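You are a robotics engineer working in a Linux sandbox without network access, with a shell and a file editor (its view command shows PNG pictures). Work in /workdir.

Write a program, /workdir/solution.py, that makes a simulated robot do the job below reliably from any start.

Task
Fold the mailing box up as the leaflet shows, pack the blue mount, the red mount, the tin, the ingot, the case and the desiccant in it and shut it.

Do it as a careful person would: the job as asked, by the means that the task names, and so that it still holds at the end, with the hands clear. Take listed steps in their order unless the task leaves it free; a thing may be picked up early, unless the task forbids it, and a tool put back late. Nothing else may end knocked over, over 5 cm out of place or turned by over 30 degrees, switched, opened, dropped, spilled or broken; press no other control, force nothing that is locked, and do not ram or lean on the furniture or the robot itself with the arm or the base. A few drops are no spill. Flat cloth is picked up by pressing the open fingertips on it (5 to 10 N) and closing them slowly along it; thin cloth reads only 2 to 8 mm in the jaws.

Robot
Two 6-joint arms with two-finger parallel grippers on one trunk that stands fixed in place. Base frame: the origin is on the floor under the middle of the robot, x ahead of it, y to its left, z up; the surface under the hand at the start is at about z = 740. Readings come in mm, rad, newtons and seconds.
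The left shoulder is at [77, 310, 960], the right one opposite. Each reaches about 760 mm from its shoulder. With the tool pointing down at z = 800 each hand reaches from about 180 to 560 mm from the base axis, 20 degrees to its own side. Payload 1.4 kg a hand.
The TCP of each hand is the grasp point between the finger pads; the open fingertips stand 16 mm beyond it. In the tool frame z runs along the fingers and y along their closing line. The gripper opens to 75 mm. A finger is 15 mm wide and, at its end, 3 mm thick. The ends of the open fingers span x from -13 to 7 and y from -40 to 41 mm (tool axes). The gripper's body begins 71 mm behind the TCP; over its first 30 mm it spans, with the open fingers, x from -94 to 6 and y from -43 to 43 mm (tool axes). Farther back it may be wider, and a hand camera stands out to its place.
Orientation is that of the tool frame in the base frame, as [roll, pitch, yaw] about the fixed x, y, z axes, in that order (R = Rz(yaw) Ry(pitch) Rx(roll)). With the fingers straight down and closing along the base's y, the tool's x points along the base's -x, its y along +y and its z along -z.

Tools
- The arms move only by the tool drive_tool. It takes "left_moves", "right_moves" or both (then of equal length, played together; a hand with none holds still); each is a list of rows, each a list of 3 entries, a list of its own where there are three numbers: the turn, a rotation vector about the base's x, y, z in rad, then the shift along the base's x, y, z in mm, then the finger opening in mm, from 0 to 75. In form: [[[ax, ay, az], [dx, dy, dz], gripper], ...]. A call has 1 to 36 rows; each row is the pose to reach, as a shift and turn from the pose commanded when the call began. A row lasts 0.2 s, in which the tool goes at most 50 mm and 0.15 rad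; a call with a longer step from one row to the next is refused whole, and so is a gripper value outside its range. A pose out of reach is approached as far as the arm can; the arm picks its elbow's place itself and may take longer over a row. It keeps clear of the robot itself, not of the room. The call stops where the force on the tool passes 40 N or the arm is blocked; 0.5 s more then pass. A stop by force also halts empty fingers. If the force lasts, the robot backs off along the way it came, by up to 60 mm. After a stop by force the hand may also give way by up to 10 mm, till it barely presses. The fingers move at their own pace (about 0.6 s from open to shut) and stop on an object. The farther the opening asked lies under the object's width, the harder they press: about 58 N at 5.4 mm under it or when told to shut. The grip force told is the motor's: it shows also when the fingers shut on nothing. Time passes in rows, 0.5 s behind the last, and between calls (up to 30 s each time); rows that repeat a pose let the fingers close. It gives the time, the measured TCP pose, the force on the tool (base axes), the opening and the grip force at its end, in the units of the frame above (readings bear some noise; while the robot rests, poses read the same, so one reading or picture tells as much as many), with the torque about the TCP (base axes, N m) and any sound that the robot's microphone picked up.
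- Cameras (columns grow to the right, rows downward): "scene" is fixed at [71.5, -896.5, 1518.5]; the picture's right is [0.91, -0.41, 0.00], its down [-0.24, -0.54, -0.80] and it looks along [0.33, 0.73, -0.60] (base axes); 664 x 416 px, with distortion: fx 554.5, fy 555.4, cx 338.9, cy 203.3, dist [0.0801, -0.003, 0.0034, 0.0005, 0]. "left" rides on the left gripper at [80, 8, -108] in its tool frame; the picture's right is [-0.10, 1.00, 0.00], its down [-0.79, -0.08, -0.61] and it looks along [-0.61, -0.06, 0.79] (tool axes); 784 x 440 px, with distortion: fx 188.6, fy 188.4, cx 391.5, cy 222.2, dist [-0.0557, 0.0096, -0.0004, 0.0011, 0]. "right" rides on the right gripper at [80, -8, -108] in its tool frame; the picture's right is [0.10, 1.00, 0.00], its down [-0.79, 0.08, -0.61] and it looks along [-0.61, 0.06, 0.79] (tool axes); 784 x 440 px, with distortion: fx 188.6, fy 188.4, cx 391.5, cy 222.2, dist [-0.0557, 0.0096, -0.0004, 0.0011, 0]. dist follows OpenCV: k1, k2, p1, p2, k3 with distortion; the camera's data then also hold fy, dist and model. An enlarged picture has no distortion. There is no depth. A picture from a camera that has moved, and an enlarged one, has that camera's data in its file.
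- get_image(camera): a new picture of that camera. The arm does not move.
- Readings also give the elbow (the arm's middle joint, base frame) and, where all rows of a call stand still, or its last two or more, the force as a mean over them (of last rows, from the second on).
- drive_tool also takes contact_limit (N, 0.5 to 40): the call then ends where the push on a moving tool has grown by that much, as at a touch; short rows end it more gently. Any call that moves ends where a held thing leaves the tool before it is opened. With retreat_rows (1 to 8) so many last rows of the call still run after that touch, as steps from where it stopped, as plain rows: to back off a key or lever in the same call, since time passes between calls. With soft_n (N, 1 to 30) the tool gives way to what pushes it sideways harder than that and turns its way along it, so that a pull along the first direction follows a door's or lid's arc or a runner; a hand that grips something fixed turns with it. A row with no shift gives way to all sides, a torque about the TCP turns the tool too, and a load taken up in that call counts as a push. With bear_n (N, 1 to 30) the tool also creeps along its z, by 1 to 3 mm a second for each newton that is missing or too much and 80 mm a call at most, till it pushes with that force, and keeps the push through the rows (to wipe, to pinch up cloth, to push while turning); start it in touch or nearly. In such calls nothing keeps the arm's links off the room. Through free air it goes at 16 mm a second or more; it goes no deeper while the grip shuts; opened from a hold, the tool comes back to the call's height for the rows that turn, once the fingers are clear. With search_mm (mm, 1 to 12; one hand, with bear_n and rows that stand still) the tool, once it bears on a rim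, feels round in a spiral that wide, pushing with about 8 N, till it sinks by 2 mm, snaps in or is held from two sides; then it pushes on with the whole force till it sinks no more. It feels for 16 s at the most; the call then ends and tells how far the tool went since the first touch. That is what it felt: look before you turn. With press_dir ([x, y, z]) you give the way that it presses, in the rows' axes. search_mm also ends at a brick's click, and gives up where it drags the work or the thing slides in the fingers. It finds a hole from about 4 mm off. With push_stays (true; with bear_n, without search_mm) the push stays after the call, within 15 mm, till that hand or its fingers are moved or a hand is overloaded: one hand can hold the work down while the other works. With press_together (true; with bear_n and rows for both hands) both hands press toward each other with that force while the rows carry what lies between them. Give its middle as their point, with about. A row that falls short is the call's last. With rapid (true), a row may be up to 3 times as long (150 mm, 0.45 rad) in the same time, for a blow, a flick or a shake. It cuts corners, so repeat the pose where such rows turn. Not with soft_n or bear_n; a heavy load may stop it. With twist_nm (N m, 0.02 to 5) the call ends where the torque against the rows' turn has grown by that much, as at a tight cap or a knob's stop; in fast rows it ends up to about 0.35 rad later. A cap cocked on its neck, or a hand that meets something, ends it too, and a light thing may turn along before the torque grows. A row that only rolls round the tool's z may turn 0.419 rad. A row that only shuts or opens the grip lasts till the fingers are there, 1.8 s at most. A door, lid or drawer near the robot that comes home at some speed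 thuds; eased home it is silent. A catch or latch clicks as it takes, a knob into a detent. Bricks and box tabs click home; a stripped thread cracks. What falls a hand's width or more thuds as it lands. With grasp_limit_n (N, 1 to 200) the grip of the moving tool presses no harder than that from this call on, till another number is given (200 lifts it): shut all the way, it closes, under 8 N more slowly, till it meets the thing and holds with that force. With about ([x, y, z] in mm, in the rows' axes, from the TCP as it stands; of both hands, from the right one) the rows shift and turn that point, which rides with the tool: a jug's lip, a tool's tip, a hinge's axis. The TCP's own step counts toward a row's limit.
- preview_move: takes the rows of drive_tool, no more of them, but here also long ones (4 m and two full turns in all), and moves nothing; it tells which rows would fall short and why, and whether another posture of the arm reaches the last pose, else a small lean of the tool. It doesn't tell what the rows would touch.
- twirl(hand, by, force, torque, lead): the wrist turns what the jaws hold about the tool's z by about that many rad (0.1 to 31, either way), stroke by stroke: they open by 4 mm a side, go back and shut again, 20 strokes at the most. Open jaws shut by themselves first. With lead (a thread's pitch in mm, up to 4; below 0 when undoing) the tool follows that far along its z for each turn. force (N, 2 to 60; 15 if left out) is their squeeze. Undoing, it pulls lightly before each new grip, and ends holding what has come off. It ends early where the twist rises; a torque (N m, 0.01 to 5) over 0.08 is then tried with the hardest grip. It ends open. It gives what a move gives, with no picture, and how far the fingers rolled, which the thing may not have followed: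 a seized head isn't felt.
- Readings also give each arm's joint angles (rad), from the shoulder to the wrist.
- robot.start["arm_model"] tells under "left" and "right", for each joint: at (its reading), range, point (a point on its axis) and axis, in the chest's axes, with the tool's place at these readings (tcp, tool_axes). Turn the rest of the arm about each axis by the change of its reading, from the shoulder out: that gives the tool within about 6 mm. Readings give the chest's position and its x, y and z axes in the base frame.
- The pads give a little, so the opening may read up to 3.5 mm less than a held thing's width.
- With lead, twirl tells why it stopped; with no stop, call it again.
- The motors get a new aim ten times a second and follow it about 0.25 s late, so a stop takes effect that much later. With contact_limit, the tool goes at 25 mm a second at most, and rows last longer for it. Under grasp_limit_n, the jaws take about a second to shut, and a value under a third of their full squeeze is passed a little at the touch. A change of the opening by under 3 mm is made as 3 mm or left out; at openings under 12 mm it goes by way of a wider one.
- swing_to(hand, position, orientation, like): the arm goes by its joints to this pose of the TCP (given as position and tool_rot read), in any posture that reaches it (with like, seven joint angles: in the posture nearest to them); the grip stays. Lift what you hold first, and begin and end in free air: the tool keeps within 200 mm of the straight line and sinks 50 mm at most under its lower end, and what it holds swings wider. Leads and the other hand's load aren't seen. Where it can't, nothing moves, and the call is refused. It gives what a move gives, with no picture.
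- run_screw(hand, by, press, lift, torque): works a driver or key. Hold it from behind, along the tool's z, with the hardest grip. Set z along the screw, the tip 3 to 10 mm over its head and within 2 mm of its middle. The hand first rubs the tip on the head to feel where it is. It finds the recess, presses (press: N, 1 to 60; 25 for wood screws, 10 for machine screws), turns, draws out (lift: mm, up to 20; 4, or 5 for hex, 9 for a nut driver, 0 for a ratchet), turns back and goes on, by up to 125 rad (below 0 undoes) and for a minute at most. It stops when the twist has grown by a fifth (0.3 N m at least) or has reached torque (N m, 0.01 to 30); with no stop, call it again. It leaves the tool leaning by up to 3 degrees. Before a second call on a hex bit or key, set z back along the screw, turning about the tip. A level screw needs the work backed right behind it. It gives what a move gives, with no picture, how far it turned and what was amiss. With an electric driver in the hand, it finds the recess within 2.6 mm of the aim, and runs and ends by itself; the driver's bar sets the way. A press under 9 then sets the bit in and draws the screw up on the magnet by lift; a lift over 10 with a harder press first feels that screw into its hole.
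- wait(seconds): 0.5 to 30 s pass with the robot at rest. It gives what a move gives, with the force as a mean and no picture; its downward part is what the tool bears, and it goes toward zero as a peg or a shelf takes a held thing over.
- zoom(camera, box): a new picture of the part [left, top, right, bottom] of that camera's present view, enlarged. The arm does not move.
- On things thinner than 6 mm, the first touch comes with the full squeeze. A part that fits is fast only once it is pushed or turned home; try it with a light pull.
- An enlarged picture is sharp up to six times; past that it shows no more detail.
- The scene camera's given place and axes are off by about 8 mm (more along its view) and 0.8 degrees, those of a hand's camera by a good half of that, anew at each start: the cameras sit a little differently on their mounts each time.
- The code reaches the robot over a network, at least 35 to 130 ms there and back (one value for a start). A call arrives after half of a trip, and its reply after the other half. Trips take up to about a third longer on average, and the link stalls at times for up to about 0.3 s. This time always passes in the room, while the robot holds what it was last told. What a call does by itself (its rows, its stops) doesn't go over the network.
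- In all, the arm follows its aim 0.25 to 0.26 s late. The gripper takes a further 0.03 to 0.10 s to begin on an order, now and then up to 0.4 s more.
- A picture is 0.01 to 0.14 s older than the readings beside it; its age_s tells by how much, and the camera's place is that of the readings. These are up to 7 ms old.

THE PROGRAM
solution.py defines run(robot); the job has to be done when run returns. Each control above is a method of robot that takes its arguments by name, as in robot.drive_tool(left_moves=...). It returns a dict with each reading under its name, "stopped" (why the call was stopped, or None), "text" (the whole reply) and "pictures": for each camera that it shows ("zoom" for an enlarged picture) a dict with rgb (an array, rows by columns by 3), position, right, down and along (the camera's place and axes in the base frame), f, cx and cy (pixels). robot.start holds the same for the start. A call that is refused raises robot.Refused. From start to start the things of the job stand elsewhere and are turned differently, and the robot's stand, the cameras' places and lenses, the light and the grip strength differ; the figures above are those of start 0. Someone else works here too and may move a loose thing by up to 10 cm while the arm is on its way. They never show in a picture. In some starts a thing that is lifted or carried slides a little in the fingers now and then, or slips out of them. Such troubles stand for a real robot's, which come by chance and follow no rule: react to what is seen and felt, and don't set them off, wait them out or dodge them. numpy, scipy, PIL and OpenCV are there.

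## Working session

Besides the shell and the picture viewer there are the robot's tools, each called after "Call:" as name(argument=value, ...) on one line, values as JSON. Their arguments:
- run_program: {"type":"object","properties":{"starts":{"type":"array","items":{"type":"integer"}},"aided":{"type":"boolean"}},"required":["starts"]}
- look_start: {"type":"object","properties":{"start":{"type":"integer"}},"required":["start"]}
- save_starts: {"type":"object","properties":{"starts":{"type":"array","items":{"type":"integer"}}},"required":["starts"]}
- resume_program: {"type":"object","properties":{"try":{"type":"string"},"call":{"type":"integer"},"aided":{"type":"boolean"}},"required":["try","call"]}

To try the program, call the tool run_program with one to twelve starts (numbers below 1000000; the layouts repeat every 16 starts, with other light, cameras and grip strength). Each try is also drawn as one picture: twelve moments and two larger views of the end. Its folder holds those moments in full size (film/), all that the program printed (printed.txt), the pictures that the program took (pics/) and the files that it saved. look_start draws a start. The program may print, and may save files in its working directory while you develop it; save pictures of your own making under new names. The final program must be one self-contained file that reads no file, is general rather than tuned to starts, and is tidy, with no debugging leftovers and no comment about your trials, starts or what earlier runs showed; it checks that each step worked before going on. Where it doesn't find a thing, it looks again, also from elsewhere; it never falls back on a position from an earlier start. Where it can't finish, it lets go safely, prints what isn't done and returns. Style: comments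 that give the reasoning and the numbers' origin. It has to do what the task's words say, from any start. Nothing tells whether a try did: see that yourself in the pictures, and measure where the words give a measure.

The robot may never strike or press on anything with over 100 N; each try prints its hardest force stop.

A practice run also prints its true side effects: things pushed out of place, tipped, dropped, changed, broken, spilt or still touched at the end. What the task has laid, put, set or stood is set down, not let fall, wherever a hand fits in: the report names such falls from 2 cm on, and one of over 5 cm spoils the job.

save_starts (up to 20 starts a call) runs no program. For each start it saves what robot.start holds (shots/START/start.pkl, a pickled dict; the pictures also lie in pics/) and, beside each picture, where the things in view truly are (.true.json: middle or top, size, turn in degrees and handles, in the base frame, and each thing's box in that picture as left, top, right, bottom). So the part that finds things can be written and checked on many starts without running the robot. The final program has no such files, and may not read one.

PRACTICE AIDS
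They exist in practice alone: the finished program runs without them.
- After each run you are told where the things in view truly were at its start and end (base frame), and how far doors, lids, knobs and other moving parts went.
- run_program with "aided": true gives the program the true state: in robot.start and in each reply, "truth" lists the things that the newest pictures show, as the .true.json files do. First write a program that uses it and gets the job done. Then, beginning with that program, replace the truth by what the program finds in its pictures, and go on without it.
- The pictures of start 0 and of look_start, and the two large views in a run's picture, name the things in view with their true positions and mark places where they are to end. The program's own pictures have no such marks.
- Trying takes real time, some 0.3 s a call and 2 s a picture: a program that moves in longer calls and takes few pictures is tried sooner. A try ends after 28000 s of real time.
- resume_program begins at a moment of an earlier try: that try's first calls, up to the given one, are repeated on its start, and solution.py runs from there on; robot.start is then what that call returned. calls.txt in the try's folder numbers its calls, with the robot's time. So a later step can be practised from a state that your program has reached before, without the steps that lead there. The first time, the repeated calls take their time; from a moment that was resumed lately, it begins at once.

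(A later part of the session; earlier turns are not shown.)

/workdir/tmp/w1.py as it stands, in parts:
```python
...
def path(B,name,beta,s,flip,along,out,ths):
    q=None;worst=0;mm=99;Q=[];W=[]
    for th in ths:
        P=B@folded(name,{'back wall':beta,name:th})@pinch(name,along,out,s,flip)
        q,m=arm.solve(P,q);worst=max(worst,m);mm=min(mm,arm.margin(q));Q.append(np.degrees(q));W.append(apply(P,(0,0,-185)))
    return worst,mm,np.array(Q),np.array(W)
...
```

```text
truly, at the end (base frame, mm): mailing box inside top [399.0, 47.0, 743.0], turned 1.0 degrees; mailing box wall top middle [401.0, -38.0, 790.0], turned to 81.1 degrees (shut 90.0, open 0.0); mailing box front wall middle [401.0, -41.0, 766.0], turned to 89.5 degrees (shut 90.0, open 0.0); mailing box inner wall middle [401.0, -34.0, 767.0], turned to 98.0 degrees (shut 90.0, open 0.0); mailing box back wall middle [398.0, 133.0, 766.0], turned to 87.5 degrees (shut 90.0, open 0.0); mailing box left side middle [303.0, 43.0, 766.0], turned to 90.7 degrees (shut 90.0, open 0.0); mailing box left lid wing middle [307.0, 48.0, 768.0], turned to 89.8 degrees (shut 90.0, open 0.0); mailing box lid middle [399.0, 53.0, 787.0], turned to 94.3 degrees (shut 90.0, open 0.0); mailing box right side middle [496.0, 48.0, 766.0], turned to 89.5 degrees (shut 90.0, open 0.0)
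truly, parts that move: mailing box left front ear turns from 90 (shut) to 0 (open) degrees: -0 at the start, -11.3 to 146.5 on the way, 89.6 at the end; mailing box left side turns from 90 (shut) to 0 (open) degrees: 0 at the start, 0 to 141.5 on the way, 90.7 at the end; mailing box inner wall turns from 90 (shut) to 0 (open) degrees: 0 at the start, 0 to 109.1 on the way, 98 at the end; mailing box front wall turns from 90 (shut) to 0 (open) degrees: -0 at the start, -1.2 to 91.5 on the way, 89.5 at the end; mailing box wall top turns from 90 (shut) to 0 (open) degrees: -0 at the start, -0.1 to 97.6 on the way, 81.1 at the end; mailing box left back ear turns from 90 (shut) to 0 (open) degrees: 0 at the start, -11.6 to 143.5 on the way, 89.5 at the end; mailing box back wall turns from 90 (shut) to 0 (open) degrees: -0 at the start, -2 to 90.5 on the way, 87.5 at the end; mailing box right front ear turns from 90 (shut) to 0 (open) degrees: -0 at the start, -25.5 to 145.8 on the way, 89.6 at the end
The box is folded, packed and shut.

start 3008: the program ran to its end; ended at 1718 s after 977 calls; force stops 0; side effects: none; picture: runs/112_start3008/film.png
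truly, at the start (base frame, mm): mailing box middle [472.0, 135.0, 741.0], turned -4.0 degrees; blue mount middle [483.0, -168.0, 749.0], turned -172.0 degrees; mailing box inside top [472.0, 136.0, 743.0], turned -4.0 degrees; red mount middle [461.0, -232.0, 749.0], turned -87.0 degrees; tin middle [357.0, -108.0, 750.0], turned 60.0 degrees; ingot middle [621.0, -52.0, 748.0], turned 140.0 degrees; case middle [346.0, -244.0, 749.0], turned -65.0 degrees; desiccant middle [504.0, -103.0, 751.0], turned 147.0 degrees; mailing box left front ear middle [345.0, 30.0, 741.0], turned to -0.0 degrees (shut 90.0, open 0.0); mailing box left side middle [352.0, 143.0, 741.0], turned to 0.0 degrees (shut 90.0, open 0.0); mailing box left back ear middle [359.0, 253.0, 741.0], turned to 0.0 degrees (shut 90.0, open 0.0); mailing box front wall middle [465.0, 24.0, 741.0], turned to -0.0 degrees (shut 90.0, open 0.0); mailing box wall top middle [463.0, -3.0, 741.0], turned to -0.0 degrees (shut 90.0, open 0.0); mailing box inner wall middle [461.0, -30.0, 741.0], turned to 0.0 degrees (shut 90.0, open 0.0); mailing box back wall middle [479.0, 245.0, 741.0], turned to -0.0 degrees (shut 90.0, open 0.0); mailing box left lid wing middle [376.0, 361.0, 741.0], turned to 0.0 degrees (shut 90.0, open 0.0)
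truly, at the end (base frame, mm): mailing box inside top [402.0, 50.0, 743.0], turned 1.0 degrees; mailing box wall top middle [404.0, -35.0, 790.0], turned to 80.3 degrees (shut 90.0, open 0.0); mailing box front wall middle [404.0, -38.0, 766.0], turned to 89.5 degrees (shut 90.0, open 0.0); mailing box inner wall middle [404.0, -31.0, 767.0], turned to 98.8 degrees (shut 90.0, open 0.0); mailing box back wall middle [401.0, 136.0, 766.0], turned to 87.5 degrees (shut 90.0, open 0.0); mailing box left side middle [306.0, 46.0, 766.0], turned to 90.4 degrees (shut 90.0, open 0.0); mailing box left lid wing middle [310.0, 51.0, 768.0], turned to 88.1 degrees (shut 90.0, open 0.0); mailing box lid middle [402.0, 55.0, 787.0], turned to 94.3 degrees (shut 90.0, open 0.0); mailing box right side middle [499.0, 50.0, 766.0], turned to 89.5 degrees (shut 90.0, open 0.0)
truly, parts that move: mailing box left front ear turns from 90 (shut) to 0 (open) degrees: -0 at the start, -21.1 to 145.6 on the way, 89.6 at the end; mailing box left side turns from 90 (shut) to 0 (open) degrees: 0 at the start, 0 to 145.3 on the way, 90.4 at the end; mailing box left back ear turns from 90 (shut) to 0 (open) degrees: 0 at the start, -21.5 to 143.8 on the way, 89.4 at the end; mailing box front wall turns from 90 (shut) to 0 (open) degrees: -0 at the start, -0.4 to 90.7 on the way, 89.5 at the end; mailing box wall top turns from 90 (shut) to 0 (open) degrees: -0 at the start, -0.1 to 98.1 on the way, 80.3 at the end; mailing box inner wall turns from 90 (shut) to 0 (open) degrees: 0 at the start, -0.1 to 110.3 on the way, 98.8 at the end; mailing box back wall turns from 90 (shut) to 0 (open) degrees: -0 at the start, -1.9 to 90.5 on the way, 87.5 at the end; mailing box left lid wing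 turns from 90 (shut) to 0 (open) degrees: 0 at the start, 0 to 151 on the way, 88.1 at the end
The box is folded, packed and shut.

start 3009: the program ran to its end; ended at 1471 s after 810 calls; force stops 0; side effects: none; picture: runs/112_start3009/film.png
truly, at the start (base frame, mm): mailing box middle [362.0, 145.0, 741.0], turned 48.0 degrees; blue mount middle [217.0, -164.0, 749.0], turned -102.0 degrees; mailing box inside top [361.0, 146.0, 743.0], turned 48.0 degrees; red mount middle [294.0, -301.0, 749.0], turned 141.0 degrees; tin middle [303.0, -103.0, 750.0], turned -49.0 degrees; ingot middle [486.0, -218.0, 748.0], turned 88.0 degrees; case middle [384.0, -219.0, 749.0], turned -167.0 degrees; desiccant middle [413.0, -160.0, 751.0], turned -86.0 degrees; mailing box left side middle [282.0, 55.0, 741.0], turned to 0.0 degrees (shut 90.0, open 0.0); mailing box left back ear middle [200.0, 128.0, 741.0], turned to 0.0 degrees (shut 90.0, open 0.0); mailing box left front ear middle [366.0, -19.0, 741.0], turned to -0.0 degrees (shut 90.0, open 0.0); mailing box back wall middle [279.0, 219.0, 741.0], turned to -0.0 degrees (shut 90.0, open 0.0); mailing box front wall middle [445.0, 72.0, 741.0], turned to -0.0 degrees (shut 90.0, open 0.0); mailing box left lid wing middle [124.0, 208.0, 741.0], turned to 0.0 degrees (shut 90.0, open 0.0); mailing box wall top middle [465.0, 54.0, 741.0], turned to -0.0 degrees (shut 90.0, open 0.0); mailing box inner wall middle [485.0, 36.0, 741.0], turned to -0.0 degrees (shut 90.0, open 0.0)
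truly, at the end (base frame, mm): mailing box inside top [403.0, 52.0, 743.0], turned 1.0 degrees; mailing box wall top middle [404.0, -33.0, 790.0], turned to 80.6 degrees (shut 90.0, open 0.0); mailing box front wall middle [404.0, -36.0, 766.0], turned to 89.5 degrees (shut 90.0, open 0.0); mailing box inner wall middle [404.0, -29.0, 767.0], turned to 98.4 degrees (shut 90.0, open 0.0); mailing box lid flap middle [404.0, -25.0, 763.0], turned to 84.9 degrees (shut 90.0, open 0.0); mailing box back wall middle [401.0, 138.0, 766.0], turned to 87.5 degrees (shut 90.0, open 0.0); mailing box left side middle [306.0, 49.0, 766.0], turned to 89.9 degrees (shut 90.0, open 0.0); mailing box left lid wing middle [310.0, 53.0, 767.0], turned to 88.1 degrees (shut 90.0, open 0.0); mailing box lid middle [402.0, 58.0, 786.0], turned to 94.8 degrees (shut 90.0, open 0.0); mailing box right side middle [499.0, 53.0, 766.0], turned to 89.6 degrees (shut 90.0, open 0.0)
truly, parts that move: mailing box left side turns from 90 (shut) to 0 (open) degrees: 0 at the start, 0 to 145 on the way, 89.9 at the end; mailing box left back ear turns from 90 (shut) to 0 (open) degrees: 0 at the start, -20.6 to 145.3 on the way, 89.4 at the end; mailing box left front ear turns from 90 (shut) to 0 (open) degrees: -0 at the start, -20.3 to 146.2 on the way, 89.6 at the end; mailing box back wall turns from 90 (shut) to 0 (open) degrees: -0 at the start, -2 to 90.5 on the way, 87.5 at the end; mailing box front wall turns from 90 (shut) to 0 (open) degrees: -0 at the start, -0.9 to 90.9 on the way, 89.5 at the end; mailing box left lid wing turns from 90 (shut) to 0 (open) degrees: 0 at the start, 0 to 152.7 on the way, 88.1 at the end; mailing box wall top turns from 90 (shut) to 0 (open) degrees: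 -0 at the start, -0.1 to 98.2 on the way, 80.6 at the end; mailing box inner wall turns from 90 (shut) to 0 (open) degrees: -0 at the start, -0 to 110.5 on the way, 98.4 at the end
The box is folded, packed and shut.

start 3010: the program ran to its end; ended at 1661 s after 930 calls; force stops 2, the hardest at 40 N; side effects: none; picture: runs/112_start3010/film.png
truly, at the start (base frame, mm): mailing box middle [363.0, 121.0, 741.0], turned -15.0 degrees; blue mount middle [325.0, -118.0, 749.0], turned 123.0 degrees; mailing box inside top [364.0, 123.0, 743.0], turned -15.0 degrees; red mount middle [447.0, -154.0, 749.0], turned -4.0 degrees; tin middle [226.0, -216.0, 750.0], turned -33.0 degrees; ingot middle [425.0, -288.0, 748.0], turned 118.0 degrees; case middle [521.0, -114.0, 749.0], turned 45.0 degrees; desiccant middle [522.0, -42.0, 751.0], turned 105.0 degrees; mailing box left front ear middle [217.0, 44.0, 741.0], turned to -0.0 degrees (shut 90.0, open 0.0); mailing box front wall middle [334.0, 14.0, 741.0], turned to -0.0 degrees (shut 90.0, open 0.0); mailing box wall top middle [327.0, -12.0, 741.0], turned to -0.0 degrees (shut 90.0, open 0.0); mailing box inner wall middle [320.0, -38.0, 741.0], turned to 0.0 degrees (shut 90.0, open 0.0); mailing box left side middle [247.0, 153.0, 741.0], turned to 0.0 degrees (shut 90.0, open 0.0); mailing box right front ear middle [450.0, -19.0, 741.0], turned to -0.0 degrees (shut 90.0, open 0.0); mailing box left back ear middle [276.0, 259.0, 741.0], turned to 0.0 degrees (shut 90.0, open 0.0); mailing box right side middle [480.0, 89.0, 741.0], turned to 0.0 degrees (shut 90.0, open 0.0)
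truly, at the end (base frame, mm): mailing box inside top [394.0, 57.0, 743.0], turned 2.0 degrees; mailing box wall top middle [396.0, -28.0, 790.0], turned to 82.1 degrees (shut 90.0, open 0.0); mailing box front wall middle [396.0, -31.0, 766.0], turned to 89.5 degrees (shut 90.0, open 0.0); mailing box inner wall middle [396.0, -24.0, 767.0], turned to 97.1 degrees (shut 90.0, open 0.0); mailing box back wall middle [391.0, 143.0, 766.0], turned to 87.5 degrees (shut 90.0, open 0.0); mailing box left side middle [297.0, 52.0, 766.0], turned to 90.4 degrees (shut 90.0, open 0.0); mailing box left lid wing middle [301.0, 57.0, 768.0], turned to 88.3 degrees (shut 90.0, open 0.0); mailing box lid middle [393.0, 63.0, 787.0], turned to 94.3 degrees (shut 90.0, open 0.0); mailing box right side middle [490.0, 59.0, 766.0], turned to 89.6 degrees (shut 90.0, open 0.0)
truly, parts that move: mailing box left front ear turns from 90 (shut) to 0 (open) degrees: -0 at the start, -24 to 145.4 on the way, 89.6 at the end; mailing box front wall turns from 90 (shut) to 0 (open) degrees: -0 at the start, -1 to 91 on the way, 89.5 at the end; mailing box wall top turns from 90 (shut) to 0 (open) degrees: -0 at the start, -0.1 to 97.5 on the way, 82.1 at the end; mailing box inner wall turns from 90 (shut) to 0 (open) degrees: 0 at the start, 0 to 109.8 on the way, 97.1 at the end; mailing box left side turns from 90 (shut) to 0 (open) degrees: 0 at the start, 0 to 144.8 on the way, 90.4 at the end; mailing box right front ear turns from 90 (shut) to 0 (open) degrees: -0 at the start, -26.1 to 145.8 on the way, 89.6 at the end; mailing box left back ear turns from 90 (shut) to 0 (open) degrees: 0 at the start, -24 to 146.1 on the way, 89.4 at the end; mailing box right side turns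 from 90 (shut) to 0 (open) degrees: 0 at the start, 0 to 147.1 on the way, 89.6 at the end
The box is folded, packed and shut.

start 3011: the program ran to its end; ended at 1540 s after 880 calls; force stops 0; side effects: none; picture: runs/112_start3011/film.png
truly, at the start (base frame, mm): mailing box middle [440.0, 158.0, 741.0], turned 25.0 degrees; blue mount middle [504.0, -249.0, 749.0], turned -175.0 degrees; mailing box inside top [439.0, 159.0, 743.0], turned 25.0 degrees; red mount middle [374.0, -230.0, 749.0], turned 161.0 degrees; tin middle [355.0, -140.0, 750.0], turned -3.0 degrees; ingot middle [619.0, -74.0, 748.0], turned -90.0 degrees; case middle [486.0, -177.0, 749.0], turned 17.0 degrees; desiccant middle [719.0, -162.0, 751.0], turned 105.0 degrees; mailing box left side middle [330.0, 108.0, 741.0], turned to 0.0 degrees (shut 90.0, open 0.0); mailing box left front ear middle [377.0, 6.0, 741.0], turned to -0.0 degrees (shut 90.0, open 0.0); mailing box left back ear middle [284.0, 208.0, 741.0], turned to 0.0 degrees (shut 90.0, open 0.0); mailing box inner wall middle [508.0, 8.0, 741.0], turned to -0.0 degrees (shut 90.0, open 0.0); mailing box wall top middle [497.0, 32.0, 741.0], turned to -0.0 degrees (shut 90.0, open 0.0); mailing box front wall middle [486.0, 57.0, 741.0], turned to -0.0 degrees (shut 90.0, open 0.0); mailing box back wall middle [393.0, 259.0, 741.0], turned to -0.0 degrees (shut 90.0, open 0.0); mailing box left lid wing middle [248.0, 312.0, 741.0], turned to 0.0 degrees (shut 90.0, open 0.0)
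truly, at the end (base frame, mm): mailing box inside top [394.0, 51.0, 743.0], turned 1.0 degrees; mailing box wall top middle [396.0, -34.0, 790.0], turned to 80.3 degrees (shut 90.0, open 0.0); mailing box front wall middle [396.0, -38.0, 766.0], turned to 89.5 degrees (shut 90.0, open 0.0); mailing box inner wall middle [396.0, -30.0, 767.0], turned to 98.7 degrees (shut 90.0, open 0.0); mailing box back wall middle [393.0, 137.0, 766.0], turned to 87.5 degrees (shut 90.0, open 0.0); mailing box left side middle [298.0, 47.0, 766.0], turned to 90.1 degrees (shut 90.0, open 0.0); mailing box left lid wing middle [302.0, 52.0, 768.0], turned to 88.0 degrees (shut 90.0, open 0.0); mailing box lid middle [394.0, 56.0, 787.0], turned to 94.3 degrees (shut 90.0, open 0.0); mailing box right side middle [491.0, 51.0, 766.0], turned to 89.5 degrees (shut 90.0, open 0.0)
truly, parts that move: mailing box left side turns from 90 (shut) to 0 (open) degrees: 0 at the start, -0.1 to 145.4 on the way, 90.1 at the end; mailing box left front ear turns from 90 (shut) to 0 (open) degrees: -0 at the start, -21.1 to 145.3 on the way, 89.6 at the end; mailing box left back ear turns from 90 (shut) to 0 (open) degrees: 0 at the start, -21.5 to 143.5 on the way, 89.4 at the end; mailing box inner wall turns from 90 (shut) to 0 (open) degrees: -0 at the start, -0.1 to 110.6 on the way, 98.7 at the end; mailing box wall top turns from 90 (shut) to 0 (open) degrees: -0 at the start, -0.1 to 97.9 on the way, 80.3 at the end; mailing box front wall turns from 90 (shut) to 0 (open) degrees: -0 at the start, -0.9 to 90.9 on the way, 89.5 at the end; mailing box back wall turns from 90 (shut) to 0 (open) degrees: -0 at the start, -2 to 90.5 on the way, 87.5 at the end; mailing box left lid wing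 turns from 90 (shut) to 0 (open) degrees: 0 at the start, 0 to 151.8 on the way, 88 at the end
The box is folded, packed and shut.

start 3020: the program ran to its end; ended at 1415 s after 820 calls; force stops 0; side effects: none; picture: runs/112_start3020/film.png
truly, at the start (base frame, mm): mailing box middle [432.0, 135.0, 741.0], turned 17.0 degrees; blue mount middle [581.0, -169.0, 749.0], turned 29.0 degrees; mailing box inside top [431.0, 137.0, 743.0], turned 17.0 degrees; red mount middle [322.0, -202.0, 749.0], turned 149.0 degrees; tin middle [419.0, -319.0, 750.0], turned -147.0 degrees; ingot middle [485.0, -208.0, 748.0], turned 170.0 degrees; case middle [534.0, -319.0, 749.0], turned 172.0 degrees; desiccant middle [457.0, -111.0, 751.0], turned -152.0 degrees; mailing box left side middle [316.0, 101.0, 741.0], turned to 0.0 degrees (shut 90.0, open 0.0); mailing box left front ear middle [348.0, -7.0, 741.0], turned to -0.0 degrees (shut 90.0, open 0.0); mailing box left back ear middle [285.0, 207.0, 741.0], turned to 0.0 degrees (shut 90.0, open 0.0); mailing box front wall middle [463.0, 29.0, 741.0], turned to -0.0 degrees (shut 90.0, open 0.0); mailing box back wall middle [400.0, 242.0, 741.0], turned to -0.0 degrees (shut 90.0, open 0.0); mailing box wall top middle [471.0, 3.0, 741.0], turned to -0.0 degrees (shut 90.0, open 0.0); mailing box inner wall middle [479.0, -23.0, 741.0], turned to 0.0 degrees (shut 90.0, open 0.0); mailing box left lid wing middle [263.0, 314.0, 741.0], turned to 0.0 degrees (shut 90.0, open 0.0)
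truly, at the end (base frame, mm): mailing box inside top [417.0, 52.0, 743.0], turned 1.0 degrees; mailing box wall top middle [419.0, -33.0, 790.0], turned to 80.0 degrees (shut 90.0, open 0.0); mailing box front wall middle [419.0, -36.0, 766.0], turned to 89.5 degrees (shut 90.0, open 0.0); mailing box inner wall middle [419.0, -29.0, 767.0], turned to 99.0 degrees (shut 90.0, open 0.0); mailing box back wall middle [415.0, 138.0, 766.0], turned to 88.2 degrees (shut 90.0, open 0.0); mailing box left side middle [321.0, 49.0, 766.0], turned to 90.4 degrees (shut 90.0, open 0.0); mailing box lid middle [417.0, 57.0, 786.0], turned to 94.1 degrees (shut 90.0, open 0.0); mailing box left lid wing middle [325.0, 53.0, 767.0], turned to 89.4 degrees (shut 90.0, open 0.0); mailing box right side middle [514.0, 53.0, 766.0], turned to 89.5 degrees (shut 90.0, open 0.0)
truly, parts that move: mailing box left side turns from 90 (shut) to 0 (open) degrees: 0 at the start, 0 to 145.4 on the way, 90.4 at the end; mailing box left front ear turns from 90 (shut) to 0 (open) degrees: -0 at the start, -21.3 to 145.5 on the way, 89.6 at the end; mailing box left back ear turns from 90 (shut) to 0 (open) degrees: 0 at the start, -21.6 to 142.8 on the way, 89.5 at the end; mailing box front wall turns from 90 (shut) to 0 (open) degrees: -0 at the start, -1.5 to 91.1 on the way, 89.5 at the end; mailing box back wall turns from 90 (shut) to 0 (open) degrees: -0 at the start, -1.8 to 90.5 on the way, 88.2 at the end; mailing box wall top turns from 90 (shut) to 0 (open) degrees: -0 at the start, -0.1 to 97.9 on the way, 80 at the end; mailing box inner wall turns from 90 (shut) to 0 (open) degrees: 0 at the start, -0.1 to 110.4 on the way, 99 at the end; mailing box left lid wing turns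 from 90 (shut) to 0 (open) degrees: 0 at the start, 0 to 152.9 on the way, 89.4 at the end
The box is folded, packed and shut.

start 3021: the program ran to its end; ended at 1496 s after 855 calls; force stops 0; side effects: none; picture: runs/112_start3021/film.png
truly, at the start (base frame, mm): mailing box middle [478.0, 179.0, 741.0], turned 16.0 degrees; blue mount middle [655.0, -156.0, 749.0], turned -60.0 degrees; mailing box inside top [477.0, 181.0, 743.0], turned 16.0 degrees; red mount middle [410.0, -144.0, 749.0], turned 35.0 degrees; tin middle [513.0, -129.0, 750.0], turned 108.0 degrees; ingot middle [414.0, -56.0, 748.0], turned 98.0 degrees; case middle [416.0, -244.0, 749.0], turned -131.0 degrees; desiccant middle [560.0, -54.0, 751.0], turned -179.0 degrees; mailing box left side middle [362.0, 145.0, 741.0], turned to 0.0 degrees (shut 90.0, open 0.0); mailing box left front ear middle [394.0, 37.0, 741.0], turned to -0.0 degrees (shut 90.0, open 0.0); mailing box left back ear middle [331.0, 251.0, 741.0], turned to 0.0 degrees (shut 90.0, open 0.0); mailing box front wall middle [509.0, 73.0, 741.0], turned to -0.0 degrees (shut 90.0, open 0.0); mailing box wall top middle [517.0, 47.0, 741.0], turned to -0.0 degrees (shut 90.0, open 0.0); mailing box back wall middle [446.0, 286.0, 741.0], turned to -0.0 degrees (shut 90.0, open 0.0); mailing box inner wall middle [524.0, 21.0, 741.0], turned to 0.0 degrees (shut 90.0, open 0.0); mailing box left lid wing middle [310.0, 359.0, 741.0], turned to 0.0 degrees (shut 90.0, open 0.0)
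truly, at the end (base frame, mm): mailing box inside top [408.0, 45.0, 743.0], turned 0.0 degrees; mailing box wall top middle [408.0, -40.0, 790.0], turned to 80.4 degrees (shut 90.0, open 0.0); mailing box front wall middle [408.0, -44.0, 766.0], turned to 89.5 degrees (shut 90.0, open 0.0); mailing box inner wall middle [408.0, -37.0, 767.0], turned to 98.7 degrees (shut 90.0, open 0.0); mailing box back wall middle [407.0, 131.0, 766.0], turned to 87.5 degrees (shut 90.0, open 0.0); mailing box left side middle [311.0, 43.0, 766.0], turned to 89.8 degrees (shut 90.0, open 0.0); mailing box lid middle [408.0, 50.0, 787.0], turned to 94.3 degrees (shut 90.0, open 0.0); mailing box left lid wing middle [315.0, 47.0, 768.0], turned to 87.8 degrees (shut 90.0, open 0.0); mailing box right side middle [504.0, 43.0, 766.0], turned to 89.5 degrees (shut 90.0, open 0.0)
truly, parts that move: mailing box left side turns from 90 (shut) to 0 (open) degrees: 0 at the start, 0 to 145 on the way, 89.8 at the end; mailing box left front ear turns from 90 (shut) to 0 (open) degrees: -0 at the start, -20.1 to 145.3 on the way, 89.6 at the end; mailing box left back ear turns from 90 (shut) to 0 (open) degrees: 0 at the start, -20.4 to 144.6 on the way, 89.4 at the end; mailing box front wall turns from 90 (shut) to 0 (open) degrees: -0 at the start, -1.2 to 91.1 on the way, 89.5 at the end; mailing box wall top turns from 90 (shut) to 0 (open) degrees: -0 at the start, -0.1 to 97.9 on the way, 80.4 at the end; mailing box back wall turns from 90 (shut) to 0 (open) degrees: -0 at the start, -1.9 to 90.5 on the way, 87.5 at the end; mailing box inner wall turns from 90 (shut) to 0 (open) degrees: 0 at the start, 0 to 110.6 on the way, 98.7 at the end; mailing box left lid wing turns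 from 90 (shut) to 0 (open) degrees: 0 at the start, 0 to 150.6 on the way, 87.8 at the end
The box is folded, packed and shut.

start 3022: the program ran to its end; ended at 1489 s after 869 calls; force stops 0; side effects: none; picture: runs/112_start3022/film.png
truly, at the start (base frame, mm): mailing box middle [496.0, 235.0, 741.0], turned -31.0 degrees; blue mount middle [510.0, -25.0, 749.0], turned -134.0 degrees; mailing box inside top [496.0, 236.0, 743.0], turned -31.0 degrees; red mount middle [560.0, -333.0, 749.0], turned 117.0 degrees; tin middle [453.0, -270.0, 750.0], turned -53.0 degrees; ingot middle [656.0, -184.0, 748.0], turned 14.0 degrees; case middle [621.0, -110.0, 749.0], turned 127.0 degrees; desiccant middle [366.0, -188.0, 751.0], turned 14.0 degrees; mailing box left front ear middle [335.0, 199.0, 741.0], turned to -0.0 degrees (shut 90.0, open 0.0); mailing box inner wall middle [412.0, 93.0, 741.0], turned to 0.0 degrees (shut 90.0, open 0.0); mailing box wall top middle [425.0, 116.0, 741.0], turned to -0.0 degrees (shut 90.0, open 0.0); mailing box front wall middle [439.0, 139.0, 741.0], turned to -0.0 degrees (shut 90.0, open 0.0); mailing box left side middle [392.0, 296.0, 741.0], turned to 0.0 degrees (shut 90.0, open 0.0); mailing box right front ear middle [542.0, 77.0, 741.0], turned to -0.0 degrees (shut 90.0, open 0.0); mailing box right side middle [600.0, 173.0, 741.0], turned to 0.0 degrees (shut 90.0, open 0.0); mailing box left back ear middle [448.0, 391.0, 741.0], turned to 0.0 degrees (shut 90.0, open 0.0)
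truly, at the end (base frame, mm): mailing box inside top [403.0, 48.0, 743.0], turned 1.0 degrees; mailing box wall top middle [404.0, -38.0, 790.0], turned to 80.3 degrees (shut 90.0, open 0.0); mailing box front wall middle [404.0, -41.0, 766.0], turned to 89.5 degrees (shut 90.0, open 0.0); mailing box inner wall middle [404.0, -34.0, 767.0], turned to 98.8 degrees (shut 90.0, open 0.0); mailing box back wall middle [401.0, 133.0, 766.0], turned to 87.5 degrees (shut 90.0, open 0.0); mailing box left side middle [306.0, 44.0, 766.0], turned to 89.9 degrees (shut 90.0, open 0.0); mailing box left lid wing middle [310.0, 49.0, 768.0], turned to 87.8 degrees (shut 90.0, open 0.0); mailing box lid middle [403.0, 53.0, 787.0], turned to 94.3 degrees (shut 90.0, open 0.0); mailing box right side middle [499.0, 48.0, 766.0], turned to 89.5 degrees (shut 90.0, open 0.0)
truly, parts that move: mailing box left front ear turns from 90 (shut) to 0 (open) degrees: -0 at the start, -21.6 to 145.6 on the way, 89.6 at the end; mailing box inner wall turns from 90 (shut) to 0 (open) degrees: 0 at the start, 0 to 110.7 on the way, 98.8 at the end; mailing box wall top turns from 90 (shut) to 0 (open) degrees: -0 at the start, -0.1 to 97.9 on the way, 80.3 at the end; mailing box front wall turns from 90 (shut) to 0 (open) degrees: -0 at the start, -0.4 to 91 on the way, 89.5 at the end; mailing box left side turns from 90 (shut) to 0 (open) degrees: 0 at the start, 0 to 145.5 on the way, 89.9 at the end; mailing box right front ear turns from 90 (shut) to 0 (open) degrees: -0 at the start, -25.2 to 146 on the way, 89.6 at the end; mailing box right side turns from 90 (shut) to 0 (open) degrees: 0 at the start, 0 to 146.8 on the way, 89.5 at the end; mailing box left back ear turns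 from 90 (shut) to 0 (open) degrees: 0 at the start, -21.9 to 143.7 on the way, 89.4 at the end
The box is folded, packed and shut.

start 3023: the program ran to its end; ended at 1605 s after 908 calls; force stops 0; side effects: none; picture: runs/112_start3023/film.png
truly, at the start (base frame, mm): mailing box middle [448.0, 135.0, 741.0], turned -10.0 degrees; blue mount middle [648.0, -8.0, 749.0], turned -154.0 degrees; mailing box inside top [449.0, 137.0, 743.0], turned -10.0 degrees; red mount middle [436.0, -128.0, 749.0], turned 71.0 degrees; tin middle [666.0, -188.0, 750.0], turned 111.0 degrees; ingot middle [323.0, -84.0, 748.0], turned 136.0 degrees; case middle [514.0, -100.0, 749.0], turned 23.0 degrees; desiccant middle [395.0, -225.0, 751.0], turned -125.0 degrees; mailing box left side middle [329.0, 155.0, 741.0], turned to 0.0 degrees (shut 90.0, open 0.0); mailing box left front ear middle [311.0, 44.0, 741.0], turned to -0.0 degrees (shut 90.0, open 0.0); mailing box inner wall middle [421.0, -28.0, 741.0], turned to 0.0 degrees (shut 90.0, open 0.0); mailing box left back ear middle [348.0, 264.0, 741.0], turned to 0.0 degrees (shut 90.0, open 0.0); mailing box front wall middle [430.0, 26.0, 741.0], turned to -0.0 degrees (shut 90.0, open 0.0); mailing box wall top middle [425.0, -1.0, 741.0], turned to -0.0 degrees (shut 90.0, open 0.0); mailing box back wall middle [467.0, 244.0, 741.0], turned to -0.0 degrees (shut 90.0, open 0.0); mailing box right front ear middle [548.0, 4.0, 741.0], turned to -0.0 degrees (shut 90.0, open 0.0)
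truly, at the end (base frame, mm): mailing box inside top [390.0, 49.0, 743.0], turned -4.0 degrees; mailing box wall top middle [383.0, -36.0, 790.0], turned to 80.2 degrees (shut 90.0, open 0.0); mailing box front wall middle [383.0, -39.0, 766.0], turned to 89.5 degrees (shut 90.0, open 0.0); mailing box inner wall middle [384.0, -32.0, 767.0], turned to 98.8 degrees (shut 90.0, open 0.0); mailing box back wall middle [396.0, 135.0, 766.0], turned to 87.5 degrees (shut 90.0, open 0.0); mailing box lid middle [390.0, 54.0, 787.0], turned to 94.3 degrees (shut 90.0, open 0.0); mailing box left side middle [293.0, 55.0, 766.0], turned to 89.9 degrees (shut 90.0, open 0.0); mailing box left lid wing middle [298.0, 59.0, 768.0], turned to 87.8 degrees (shut 90.0, open 0.0); mailing box right side middle [486.0, 40.0, 766.0], turned to 89.5 degrees (shut 90.0, open 0.0)
truly, parts that move: mailing box left side turns from 90 (shut) to 0 (open) degrees: 0 at the start, 0 to 145.7 on the way, 89.9 at the end; mailing box left front ear turns from 90 (shut) to 0 (open) degrees: -0 at the start, -22 to 145.7 on the way, 89.6 at the end; mailing box inner wall turns from 90 (shut) to 0 (open) degrees: 0 at the start, -0.1 to 109.8 on the way, 98.8 at the end; mailing box left back ear turns from 90 (shut) to 0 (open) degrees: 0 at the start, -22.3 to 143.6 on the way, 89.4 at the end; mailing box front wall turns from 90 (shut) to 0 (open) degrees: -0 at the start, -0.9 to 90.9 on the way, 89.5 at the end; mailing box wall top turns from 90 (shut) to 0 (open) degrees: -0 at the start, -0.1 to 97.9 on the way, 80.2 at the end; mailing box back wall turns from 90 (shut) to 0 (open) degrees: -0 at the start, -2.1 to 90.5 on the way, 87.5 at the end; mailing box right front ear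 turns from 90 (shut) to 0 (open) degrees: -0 at the start, -25 to 145.7 on the way, 89.6 at the end
The box is folded, packed and shut.
```

```bash
cd /workdir && sed -n 1,330p solution.py
```

```text
"""Folds a mailing box from its flat blank, packs six things in it and shuts it.

The order is the leaflet's: sides, front ears, front wall (rolled over the ears till its tabs
click), back ears, back wall, the lid's wings, its flap, and, once the things are in, the lid.

- The arms' readings are some degrees off. The flat blank is a target of known shape, so both arms
  are first gauged against it, which brings the fingertips to within about 2 mm.
- The box is modelled as hinged panels and fitted to the hand cameras' pictures after each action.
  An action is repeated till the pictures show its hinges at the angles that they should have.
- Card springs back, so a crease is bent far past its angle and held there for some seconds.
- The joints are soft and there is no force sensor, so a push is made by commanding beyond the pose.
"""
import contextlib
import itertools

import cv2
import numpy as np
from scipy.spatial.transform import Rotation

# Units: mm, N and degrees; only joint angles and rotation vectors are in rad. Poses are 4 x 4.
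X, Y, Z = np.eye(3)
TABLE = 740.0  # the height of its top
TIP = np.array([-1.0, 0.0, 16.0])  # middle of the fingertips, in the tool frame


class Failed(Exception):
    """A step did not do what it should."""


# ---------------------------------------------------------------- geometry

def sin(degrees):
    return np.sin(np.radians(degrees))


def cos(degrees):
    return np.cos(np.radians(degrees))


def unit(v):
    return v / np.linalg.norm(v, axis=-1, keepdims=True)


def spin(vector):
    """The matrix of a rotation vector."""
    return cv2.Rodrigues(np.asarray(vector, float))[0]


def spin_of(R):
    return Rotation.from_matrix(R).as_rotvec()


def turn(axis, degrees):
    return spin(np.radians(degrees) * np.asarray(axis, float))


def rigid(R=None, p=(0, 0, 0)):
    M = np.eye(4)
    if R is not None:
        M[:3, :3] = R
    M[:3, 3] = p
    return M


def shift(x, y, z):
    return rigid(None, (x, y, z))


def about(point, R):
    return rigid(R, point - R @ point)


def inv(M):
    return rigid(M[:3, :3].T, -M[:3, :3].T @ M[:3, 3])


def apply(M, points):
    return np.asarray(points, float) @ M[:3, :3].T + M[:3, 3]


def nudge(six):
    """A small pose change from three turns (degrees) and three shifts."""
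    return rigid(spin(np.radians(six[:3])), six[3:6])


def nudge_of(M):
    return np.r_[np.degrees(spin_of(M[:3, :3])), M[:3, 3]]


def on_table(x, y, yaw=0.0):
    return rigid(turn(Z, yaw), (x, y, TABLE))


def heading(v):
    return np.degrees(np.arctan2(v[1], v[0]))


def wrap(degrees, period=360):
    return (degrees + period / 2) % period - period / 2


def pointing(along, x_axis):
    """The tool's orientation from the direction of its fingers and of its x axis."""
    return np.column_stack([x_axis, np.cross(along, x_axis), along])


def upright(camera_side, lean=0.0, lean_side=0.0):
    """Fingers down and the camera toward one heading, then the wrist leant toward another."""
    down = pointing(-Z, np.array([cos(camera_side), sin(camera_side), 0]))
    return turn([-sin(lean_side), cos(lean_side), 0], lean) @ down


def put(R, place, point=TIP):
    """The tool pose that has this orientation and brings a point of the tool to a place."""
    return rigid(R, np.asarray(place, float) - R @ point)


def finger(offset):
    """The tip of the finger that stands this far along the closing line."""
    return TIP + offset * Y


def between(A, B, t, point=TIP):
    R = spin(t * spin_of(B[:3, :3] @ A[:3, :3].T)) @ A[:3, :3]
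    return put(R, (1 - t) * apply(A, point) + t * apply(B, point), point)


def gap(A, B):
    """How far two poses lie apart, in mm and in rad."""
    return np.linalg.norm(B[:3, 3] - A[:3, 3]), np.linalg.norm(spin_of(B[:3, :3] @ A[:3, :3].T))


# ---------------------------------------------------------------- the arms

JOINTS = [0, 1, 3, 4, 5, 6]  # the third of the seven listed joints does not move
# Joint stiffness in N m/rad, from how far the tool trails its command under a known force.
STIFFNESS = np.array([80.0, 80.0, 80.0, 10.0, 10.0, 10.0])
# Mean and spread of `Arm.errors` on this make of arm, measured with the hand cameras. They only
# steady the fit in `fit_arm`.
USUAL_ERRORS = np.r_[np.zeros(6), 0.04, 0.07, 0.45, 0.75, 0, -1.2, np.zeros(10)]
ERROR_SPREAD = np.r_[0.7, 1, 1, 2, 2, 2, 0.05, 0.08, 0.15, 0.25, 0.3, 0.5, 0.1, 14, 6, 5, [0.4] * 3, [5] * 3]
ELBOW = 0.55  # at 0.25 rad the arm is straight; near that it wobbles and reads false forces
PLAY = np.radians(0.12)  # the first joint's backlash: it trails its reading by this much


def camera_pose(picture):
    axes = np.array([picture['right'], picture['down'], picture['along']]).T
    return rigid(Rotation.from_matrix(axes).as_matrix(), picture['position'])


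class Arm:
    """One arm: its kinematics, its errors and the command that it was last given.

    The readings lie some degrees off the truth. `errors` holds what explains that: the offsets
    of the six joints, the sag of four of them per N m, and small shifts of the arm's base and
    of its camera. All poses that go in or out are true ones.
    """

    def __init__(self, name, start):
        model = start['arm_model'][name]
        chest = rigid(None, (0, 0, round(start['chest position'][2])))
        self.name = name
        self.zero = np.array(model['at'])[JOINTS]
        self.low, self.high = np.array(model['range'])[JOINTS].T
        self.low[2] = ELBOW
        self.points = apply(chest, model['point'])[JOINTS]
        self.axes = unit(np.array(model['axis'])[JOINTS])
        self.tool = chest @ rigid(Rotation.from_matrix(np.array(model['tool_axes']).T).as_matrix(),
                                  model['tcp'])
        self.errors = USUAL_ERRORS.copy()
        self.joints = self.zero
        self.opening = start[name + '_opening']  # the opening last asked for
        self.read(start)
        self.mount = inv(self.reading) @ camera_pose(start['pictures'][name])
        self.bias = np.zeros(6)  # how far the joints' commands lie beyond their aim
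        self.give_in()
        self.unsure = False  # whether the command is known only roughly

    def read(self, reply):
        R = Rotation.from_euler('xyz', reply[self.name + '_tool_rot']).as_matrix()
        self.reading = rigid(R, reply[self.name + '_position'])
        joints = np.array(reply[self.name + '_joint angles'])[JOINTS]
        joints[0] = np.clip(self.joints[0], joints[0] - PLAY, joints[0] + PLAY)
        self.joints = joints
        self.width, self.squeeze = reply[self.name + '_opening'], reply[self.name + '_grip_force']

    def give_in(self):
        """After a move that fell short, the aim lies about where the tool is."""
        self.command = self.chain(self.joints + self.bias)[0] if self.bias.any() else self.reading
        self.aim, self.unsure = self.joints, True

    def chain(self, q):
        """The tool pose that these joint angles give, with each joint's point and axis."""
        M, points, axes = np.eye(4), [], []
        for point, axis, angle in zip(self.points, self.axes, q - self.zero):
            points.append(apply(M, point))
            axes.append(M[:3, :3] @ axis)
            M = M @ about(point, spin(axis * angle))
        return M @ self.tool, np.array(points), np.array(axes)

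    def bend(self, q, errors):
        """What the true joint angles have over their readings."""
        M, points, axes = self.chain(q)
        # Rough masses in kg of upper arm, forearm, wrist and hand, and the joints that bear each.
        loads = ((1.5, points[1:3].mean(0), 2), (1.0, points[2:4].mean(0), 3),
                 (0.4, points[4], 4), (0.9, apply(M, (-44, 0, -100)), 6))
        torque = np.zeros(6)
        for mass, place, n in loads:
            torque[:n] -= 9.81e-3 * mass * (np.cross(axes[:n], place - points[:n]))[:, 2]
        return np.radians(errors[:6] + np.r_[0, errors[6:10], 0] * torque)

    def pose(self, q=None, errors=None):
        """The true pose of the tool at these readings, by default the present ones."""
        q = self.joints if q is None else q
        errors = self.errors if errors is None else errors
        base = rigid(None, self.points[1])
        return base @ nudge(errors[10:16]) @ inv(base) @ self.chain(q + self.bend(q, errors))[0]

    def eye(self, q=None, errors=None):
        """The true pose of the hand's camera."""
        errors = self.errors if errors is None else errors
        return self.pose(q, errors) @ self.mount @ nudge(errors[16:])

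    def solve(self, goal, q=None):
        """The readings that bring the tool to a true pose, and by how many mm they miss it.

        At a joint's end the fingertips' place goes before the tool's direction: a turn of 1 rad
        counts as 100 mm.
        """
        if q is None:  # elbow up, facing the goal
            facing = heading(goal[:3, 3] - self.points[0])
            roll = wrap(facing + 180 - heading(goal[:3, 0]))
            q = np.radians([facing * self.axes[0, 2], 45, 75, 60, 90, roll * self.axes[0, 2]])
        low, high = self.low + 0.015, self.high - 0.015
        q = np.clip(q, low, high)
        base = rigid(None, self.points[1])
        goal = base @ inv(nudge(self.errors[10:16])) @ inv(base) @ goal
        bend, step = self.bend(q, self.errors), np.zeros(6)
        for _ in range(40):  # damped Newton steps of 0.4 rad at most
            q = np.clip(q + step * 0.4 / max(np.abs(step).max(), 0.4), low, high)
            if np.abs(step).max() > 0.02:
                bend = self.bend(q, self.errors)
            M, points, axes = self.chain(q + bend)
            tip = apply(M, TIP)
            miss = np.r_[apply(goal, TIP) - tip, 100 * spin_of(goal[:3, :3] @ M[:3, :3].T)]
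            J = np.vstack([np.cross(axes, tip - points).T, 100 * axes.T])
            while True:  # joints that would pass their end are left out
                step = np.linalg.solve(J.T @ J + 20 * np.eye(6), J.T @ miss)
                stuck = ((q <= low) & (step < 0)) | ((q >= high) & (step > 0))
                if not stuck.any():
                    break
                J[:, stuck] = 0
            if np.abs(step).max() < 2e-4:
                break
        return q, np.linalg.norm(miss)

    def spring(self, q, force, point):
        """How far the joints' commands have to lie beyond q to push with this force."""
        M, points, axes = self.chain(q)
        return np.cross(axes, apply(M, point) - points) @ force / 1000 / STIFFNESS

    def lag(self):
        """How far the tool is from its aim; in free air, friction makes that 12 mm at most."""
        return gap(self.chain(self.aim)[0], self.chain(self.joints)[0])[0]

    def margin(self, q):
        """How many degrees the nearest joint has left to its end."""
        return np.degrees(min((q - self.low).min(), (self.high - q).min()))


def lines_with(words, reply):
    return ''.join(line for line in reply['text'].splitlines() if words in line)


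class Rig:
    """The robot, moved by true poses. Those of `move` are given in the frame `self.frame`."""

    def __init__(self, robot):
        self.robot = robot
        self.left, self.right = Arm('left', robot.start), Arm('right', robot.start)
        self.frame = np.eye(4)
        self.heard = ''  # what the microphone has picked up

    def call(self, name, **arguments):
        try:
            reply = getattr(self.robot, name)(**arguments)
        except self.robot.Refused as refusal:
            raise Failed(f'{name} was refused: {refusal}') from None
        if 'left_position' in reply:
            self.left.read(reply)
            self.right.read(reply)
        self.heard += lines_with('heard', reply)
        return reply

    def wait(self, seconds):
        stopped = self.call('wait', seconds=seconds)['stopped']
        if stopped:
            self.abandon(self.left if 'left hand' in stopped else self.right, stopped, pushing=False)

    def abandon(self, arm, trouble, pushing):
        """Takes note that the robot has dropped its command, and gives up the move."""
        arm.bias = arm.bias * pushing
        arm.give_in()
        self.left.unsure = self.right.unsure = True
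        raise Failed(trouble)

    def play(self, arm, rows, **options):
        """Drives through rows of (joint aim, joint bias, opening)."""
        for first in range(0, len(rows), 36):  # the most that one call takes
            moves, start = [], arm.command
            for arm.aim, arm.bias, arm.opening in rows[first:first + 36]:
                arm.command = arm.chain(np.clip(arm.aim + arm.bias, arm.low + 0.01, arm.high - 0.01))[0]
                moves.append([spin_of(arm.command[:3, :3] @ start[:3, :3].T).tolist(),
                              (arm.command[:3, 3] - start[:3, 3]).tolist(),
                              float(np.clip(arm.opening, 0, 75))])
            reply = self.call('drive_tool', **{arm.name + '_moves': moves}, **options)
            if reply['stopped'] or arm.lag() > 50:  # four times what friction explains
                self.abandon(arm, reply['stopped'] or f'the {arm.name} hand went astray', pushing=False)
            if lines_with('hand out of reach', reply):
                self.abandon(arm, f'the {arm.name} hand fell short', pushing=True)

    @staticmethod
    def rows(arm, knots, mm, rad):
        """Cuts the way between knots of (aim, bias, opening) into rows of at most mm and rad."""
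        rows = []
        for a, b in zip(knots, knots[1:]):
            far, angle = gap(arm.chain(a[0] + a[1])[0], arm.chain(b[0] + b[1])[0])
            n = int(max(far / mm, angle / rad)) + 1
            rows += [[u + (v - u) * (i + 1) / n for u, v in zip(a, b)] for i in range(n)]
        return rows
```

```bash
cd /workdir && ls runs/112_start3008/pics | grep png | tail -22 | tr '\n' ' '; echo; ls runs/112_start3008/pics | wc -l; ls runs/112_start3008 runs/112_start3008/film; awk '{print $4}' runs/112_start3008/calls.txt | sort | uniq -c; tail -60 runs/112_start3008/calls.txt | awk '{printf "%s:%s ", $1,$4}'; sed -n '/^def run(/,$p' solution.py
```

```text
860_left.png 863_left.png 869_right.png 886_left.png 889_left.png 895_right.png 911_right.png 923_right.png 926_right.png 930_right.png 933_right.png 936_right.png 939_right.png 944_right.png 961_left.png 964_left.png 970_right.png 987_left.png 990_left.png 993_left.png 996_left.png 999_left.png 
318
runs/112_start3008:
calls.txt
film
film.png
pics
printed.txt
solution.py

runs/112_start3008/film:
00_0s.png
01_60s.png
02_111s.png
03_177s.png
04_273s.png
05_425s.png
06_587s.png
07_767s.png
08_945s.png
09_1172s.png
10_1445s.png
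11_1718s.png
    639 drive_tool
    156 get_image
      2 swing_to
    180 wait
918:drive_tool 919:drive_tool 920:drive_tool 921:wait 922:get_image 923:drive_tool 924:wait 925:get_image 926:drive_tool 927:wait 928:get_image 929:drive_tool 930:wait 931:get_image 932:drive_tool 933:wait 934:get_image 935:drive_tool 936:wait 937:get_image 938:drive_tool 939:drive_tool 940:drive_tool 941:drive_tool 942:drive_tool 943:drive_tool 944:drive_tool 945:drive_tool 946:drive_tool 947:drive_tool 948:drive_tool 949:drive_tool 950:drive_tool 951:drive_tool 952:drive_tool 953:drive_tool 954:drive_tool 955:drive_tool 956:drive_tool 957:drive_tool 958:drive_tool 959:drive_tool 960:wait 961:drive_tool 962:drive_tool 963:drive_tool 964:drive_tool 965:drive_tool 966:wait 967:get_image 968:drive_tool 969:wait 970:get_image 971:drive_tool 972:wait 973:get_image 974:drive_tool 975:wait 976:get_image 977:drive_tool def run(robot):
    job = Job(robot)
    for i, step in enumerate(STEPS):
        try:
            do(job, step)
        except Failed as trouble:
            job.let_go()
            undone = ', '.join(step.__name__.replace('_', ' ') for step in STEPS[i:])
            print(f'Stopped, since {trouble}. Not done: {undone}.')
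            break
    else:
        print('The box is folded, packed and shut.')
    for arm in (job.right, job.left):
        with contextlib.suppress(Failed):
            job.rest(arm)
```

```bash
cd /workdir && cat > dev/contents.py <<'E'
import sys,glob,os,cv2,numpy as np,json
tiles=[]
for d in sorted(glob.glob('runs/111_start*')+glob.glob('runs/112_start*')):
    fs=sorted(glob.glob(d+'/pics/*_left.png'),key=lambda f:int(os.path.basename(f).split('_')[0]))
    n=[int(os.path.basename(f).split('_')[0]) for f in fs]
    # the last gap of more than 20 calls is the lid's closing
    k=max(i for i in range(len(n)-1) if n[i+1]-n[i]>22)
    best=None
    for f in fs[k-5:k+1]:
        im=cv2.imread(f);h=cv2.cvtColor(im,cv2.COLOR_BGR2HSV)
        m=(h[...,1]>150)&(h[...,2]>90)&(h[...,0]>22)&(h[...,0]<80)
        if best is None or m.sum()>best[0]: best=(m.sum(),im,m,f)
    _,im,m,f=best
    y,x=np.median(np.argwhere(m),0).astype(int)
    x=np.clip(x,130,784-130);y=np.clip(y,105,440-105)
    t=im[y-105:y+105,x-130:x+130].copy()
    cv2.putText(t,d.split('start')[1],(4,14),0,0.5,(0,255,255),1)
    tiles.append(t)
cv2.imwrite('tmp/contents.png',np.vstack([np.hstack(tiles[i:i+6]) for i in range(0,24,6)]))
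E
python3 dev/contents.py
```

```text
numpy/_core/fromnumeric.py:3860: RuntimeWarning: Mean of empty slice.
  return _methods._mean(a, axis=axis, dtype=dtype,
numpy/_core/_methods.py:136: RuntimeWarning: invalid value encountered in divide
  ret = um.true_divide(
/workdir/dev/contents.py:14: RuntimeWarning: invalid value encountered in cast
  y,x=np.median(np.argwhere(m),0).astype(int)
```

View /workdir/tmp/contents.png

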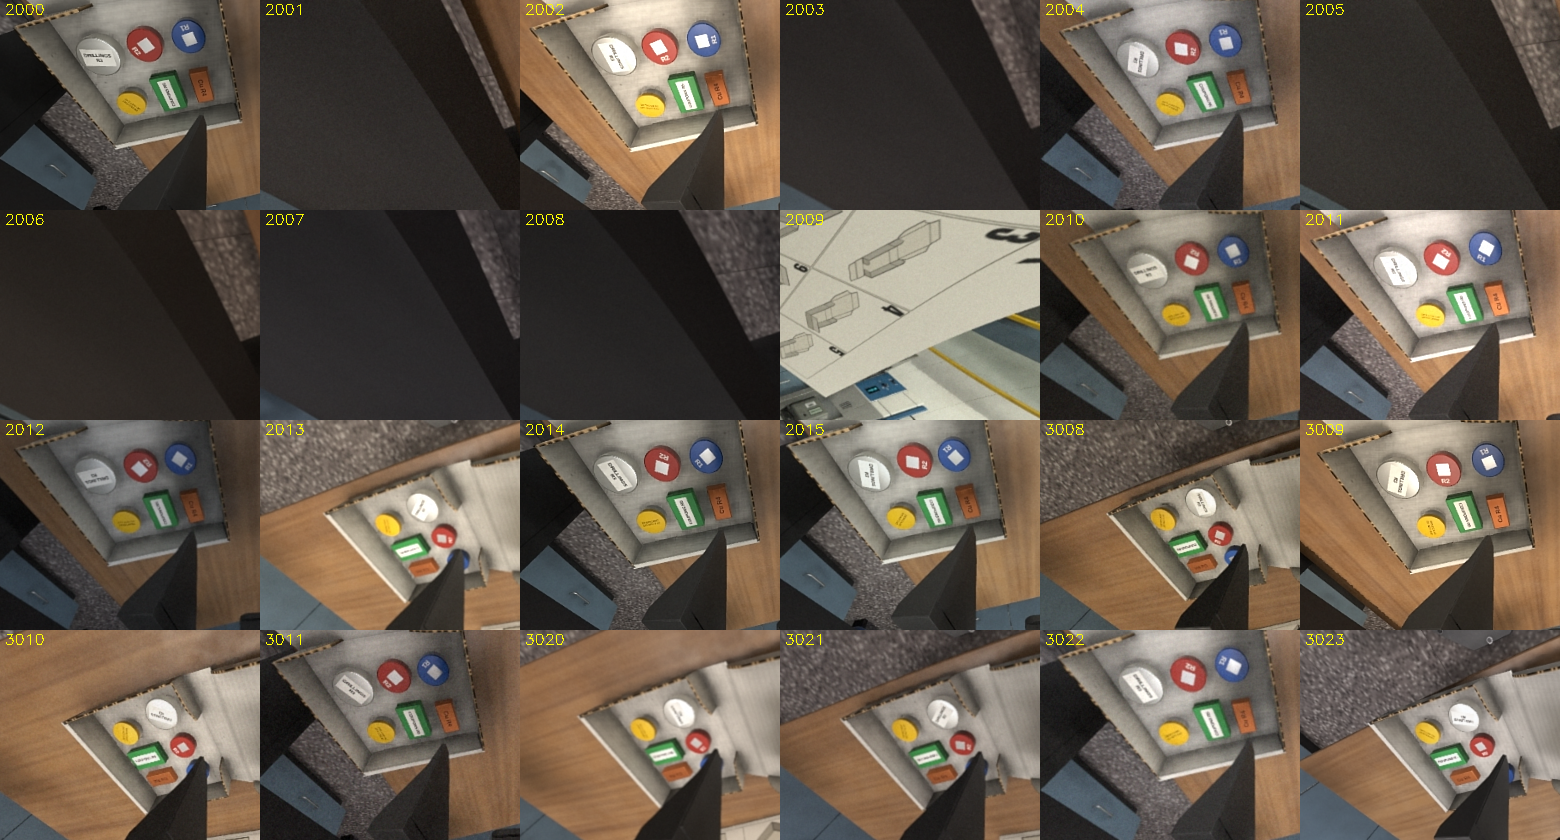

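```bash
cd /workdir && ls runs/111_start2001/pics | grep png | sort -n | tail -26 | tr '\n' ' '; echo; ls runs/111_start2001/pics | wc -l; ls runs/111_start2009/pics | grep png | sort -n | tail -26 | tr '\n' ' '; echo; ls runs/111_start2009/pics | wc -l; grep -c get_image runs/111_start2001/calls.txt runs/111_start2009/calls.txt; df -h . | tail -1
```

```text
773_right.png 789_left.png 792_left.png 798_right.png 815_left.png 818_left.png 824_right.png 840_left.png 843_left.png 850_right.png 866_left.png 869_left.png 875_right.png 891_left.png 895_left.png 901_right.png 917_left.png 920_left.png 923_left.png 926_left.png 929_left.png 932_left.png 963_left.png 966_left.png 969_left.png 972_left.png 
294
771_right.png 775_right.png 780_right.png 785_right.png 791_right.png 796_right.png 801_right.png 820_left.png 823_left.png 829_right.png 846_left.png 849_left.png 855_right.png 871_left.png 874_left.png 881_right.png 897_left.png 900_left.png 903_left.png 906_left.png 909_left.png 912_left.png 943_left.png 946_left.png 949_left.png 952_left.png 
294
runs/111_start2001/calls.txt:144
runs/111_start2009/calls.txt:144
/dev/vda        252G   28G   54G  34% /
```

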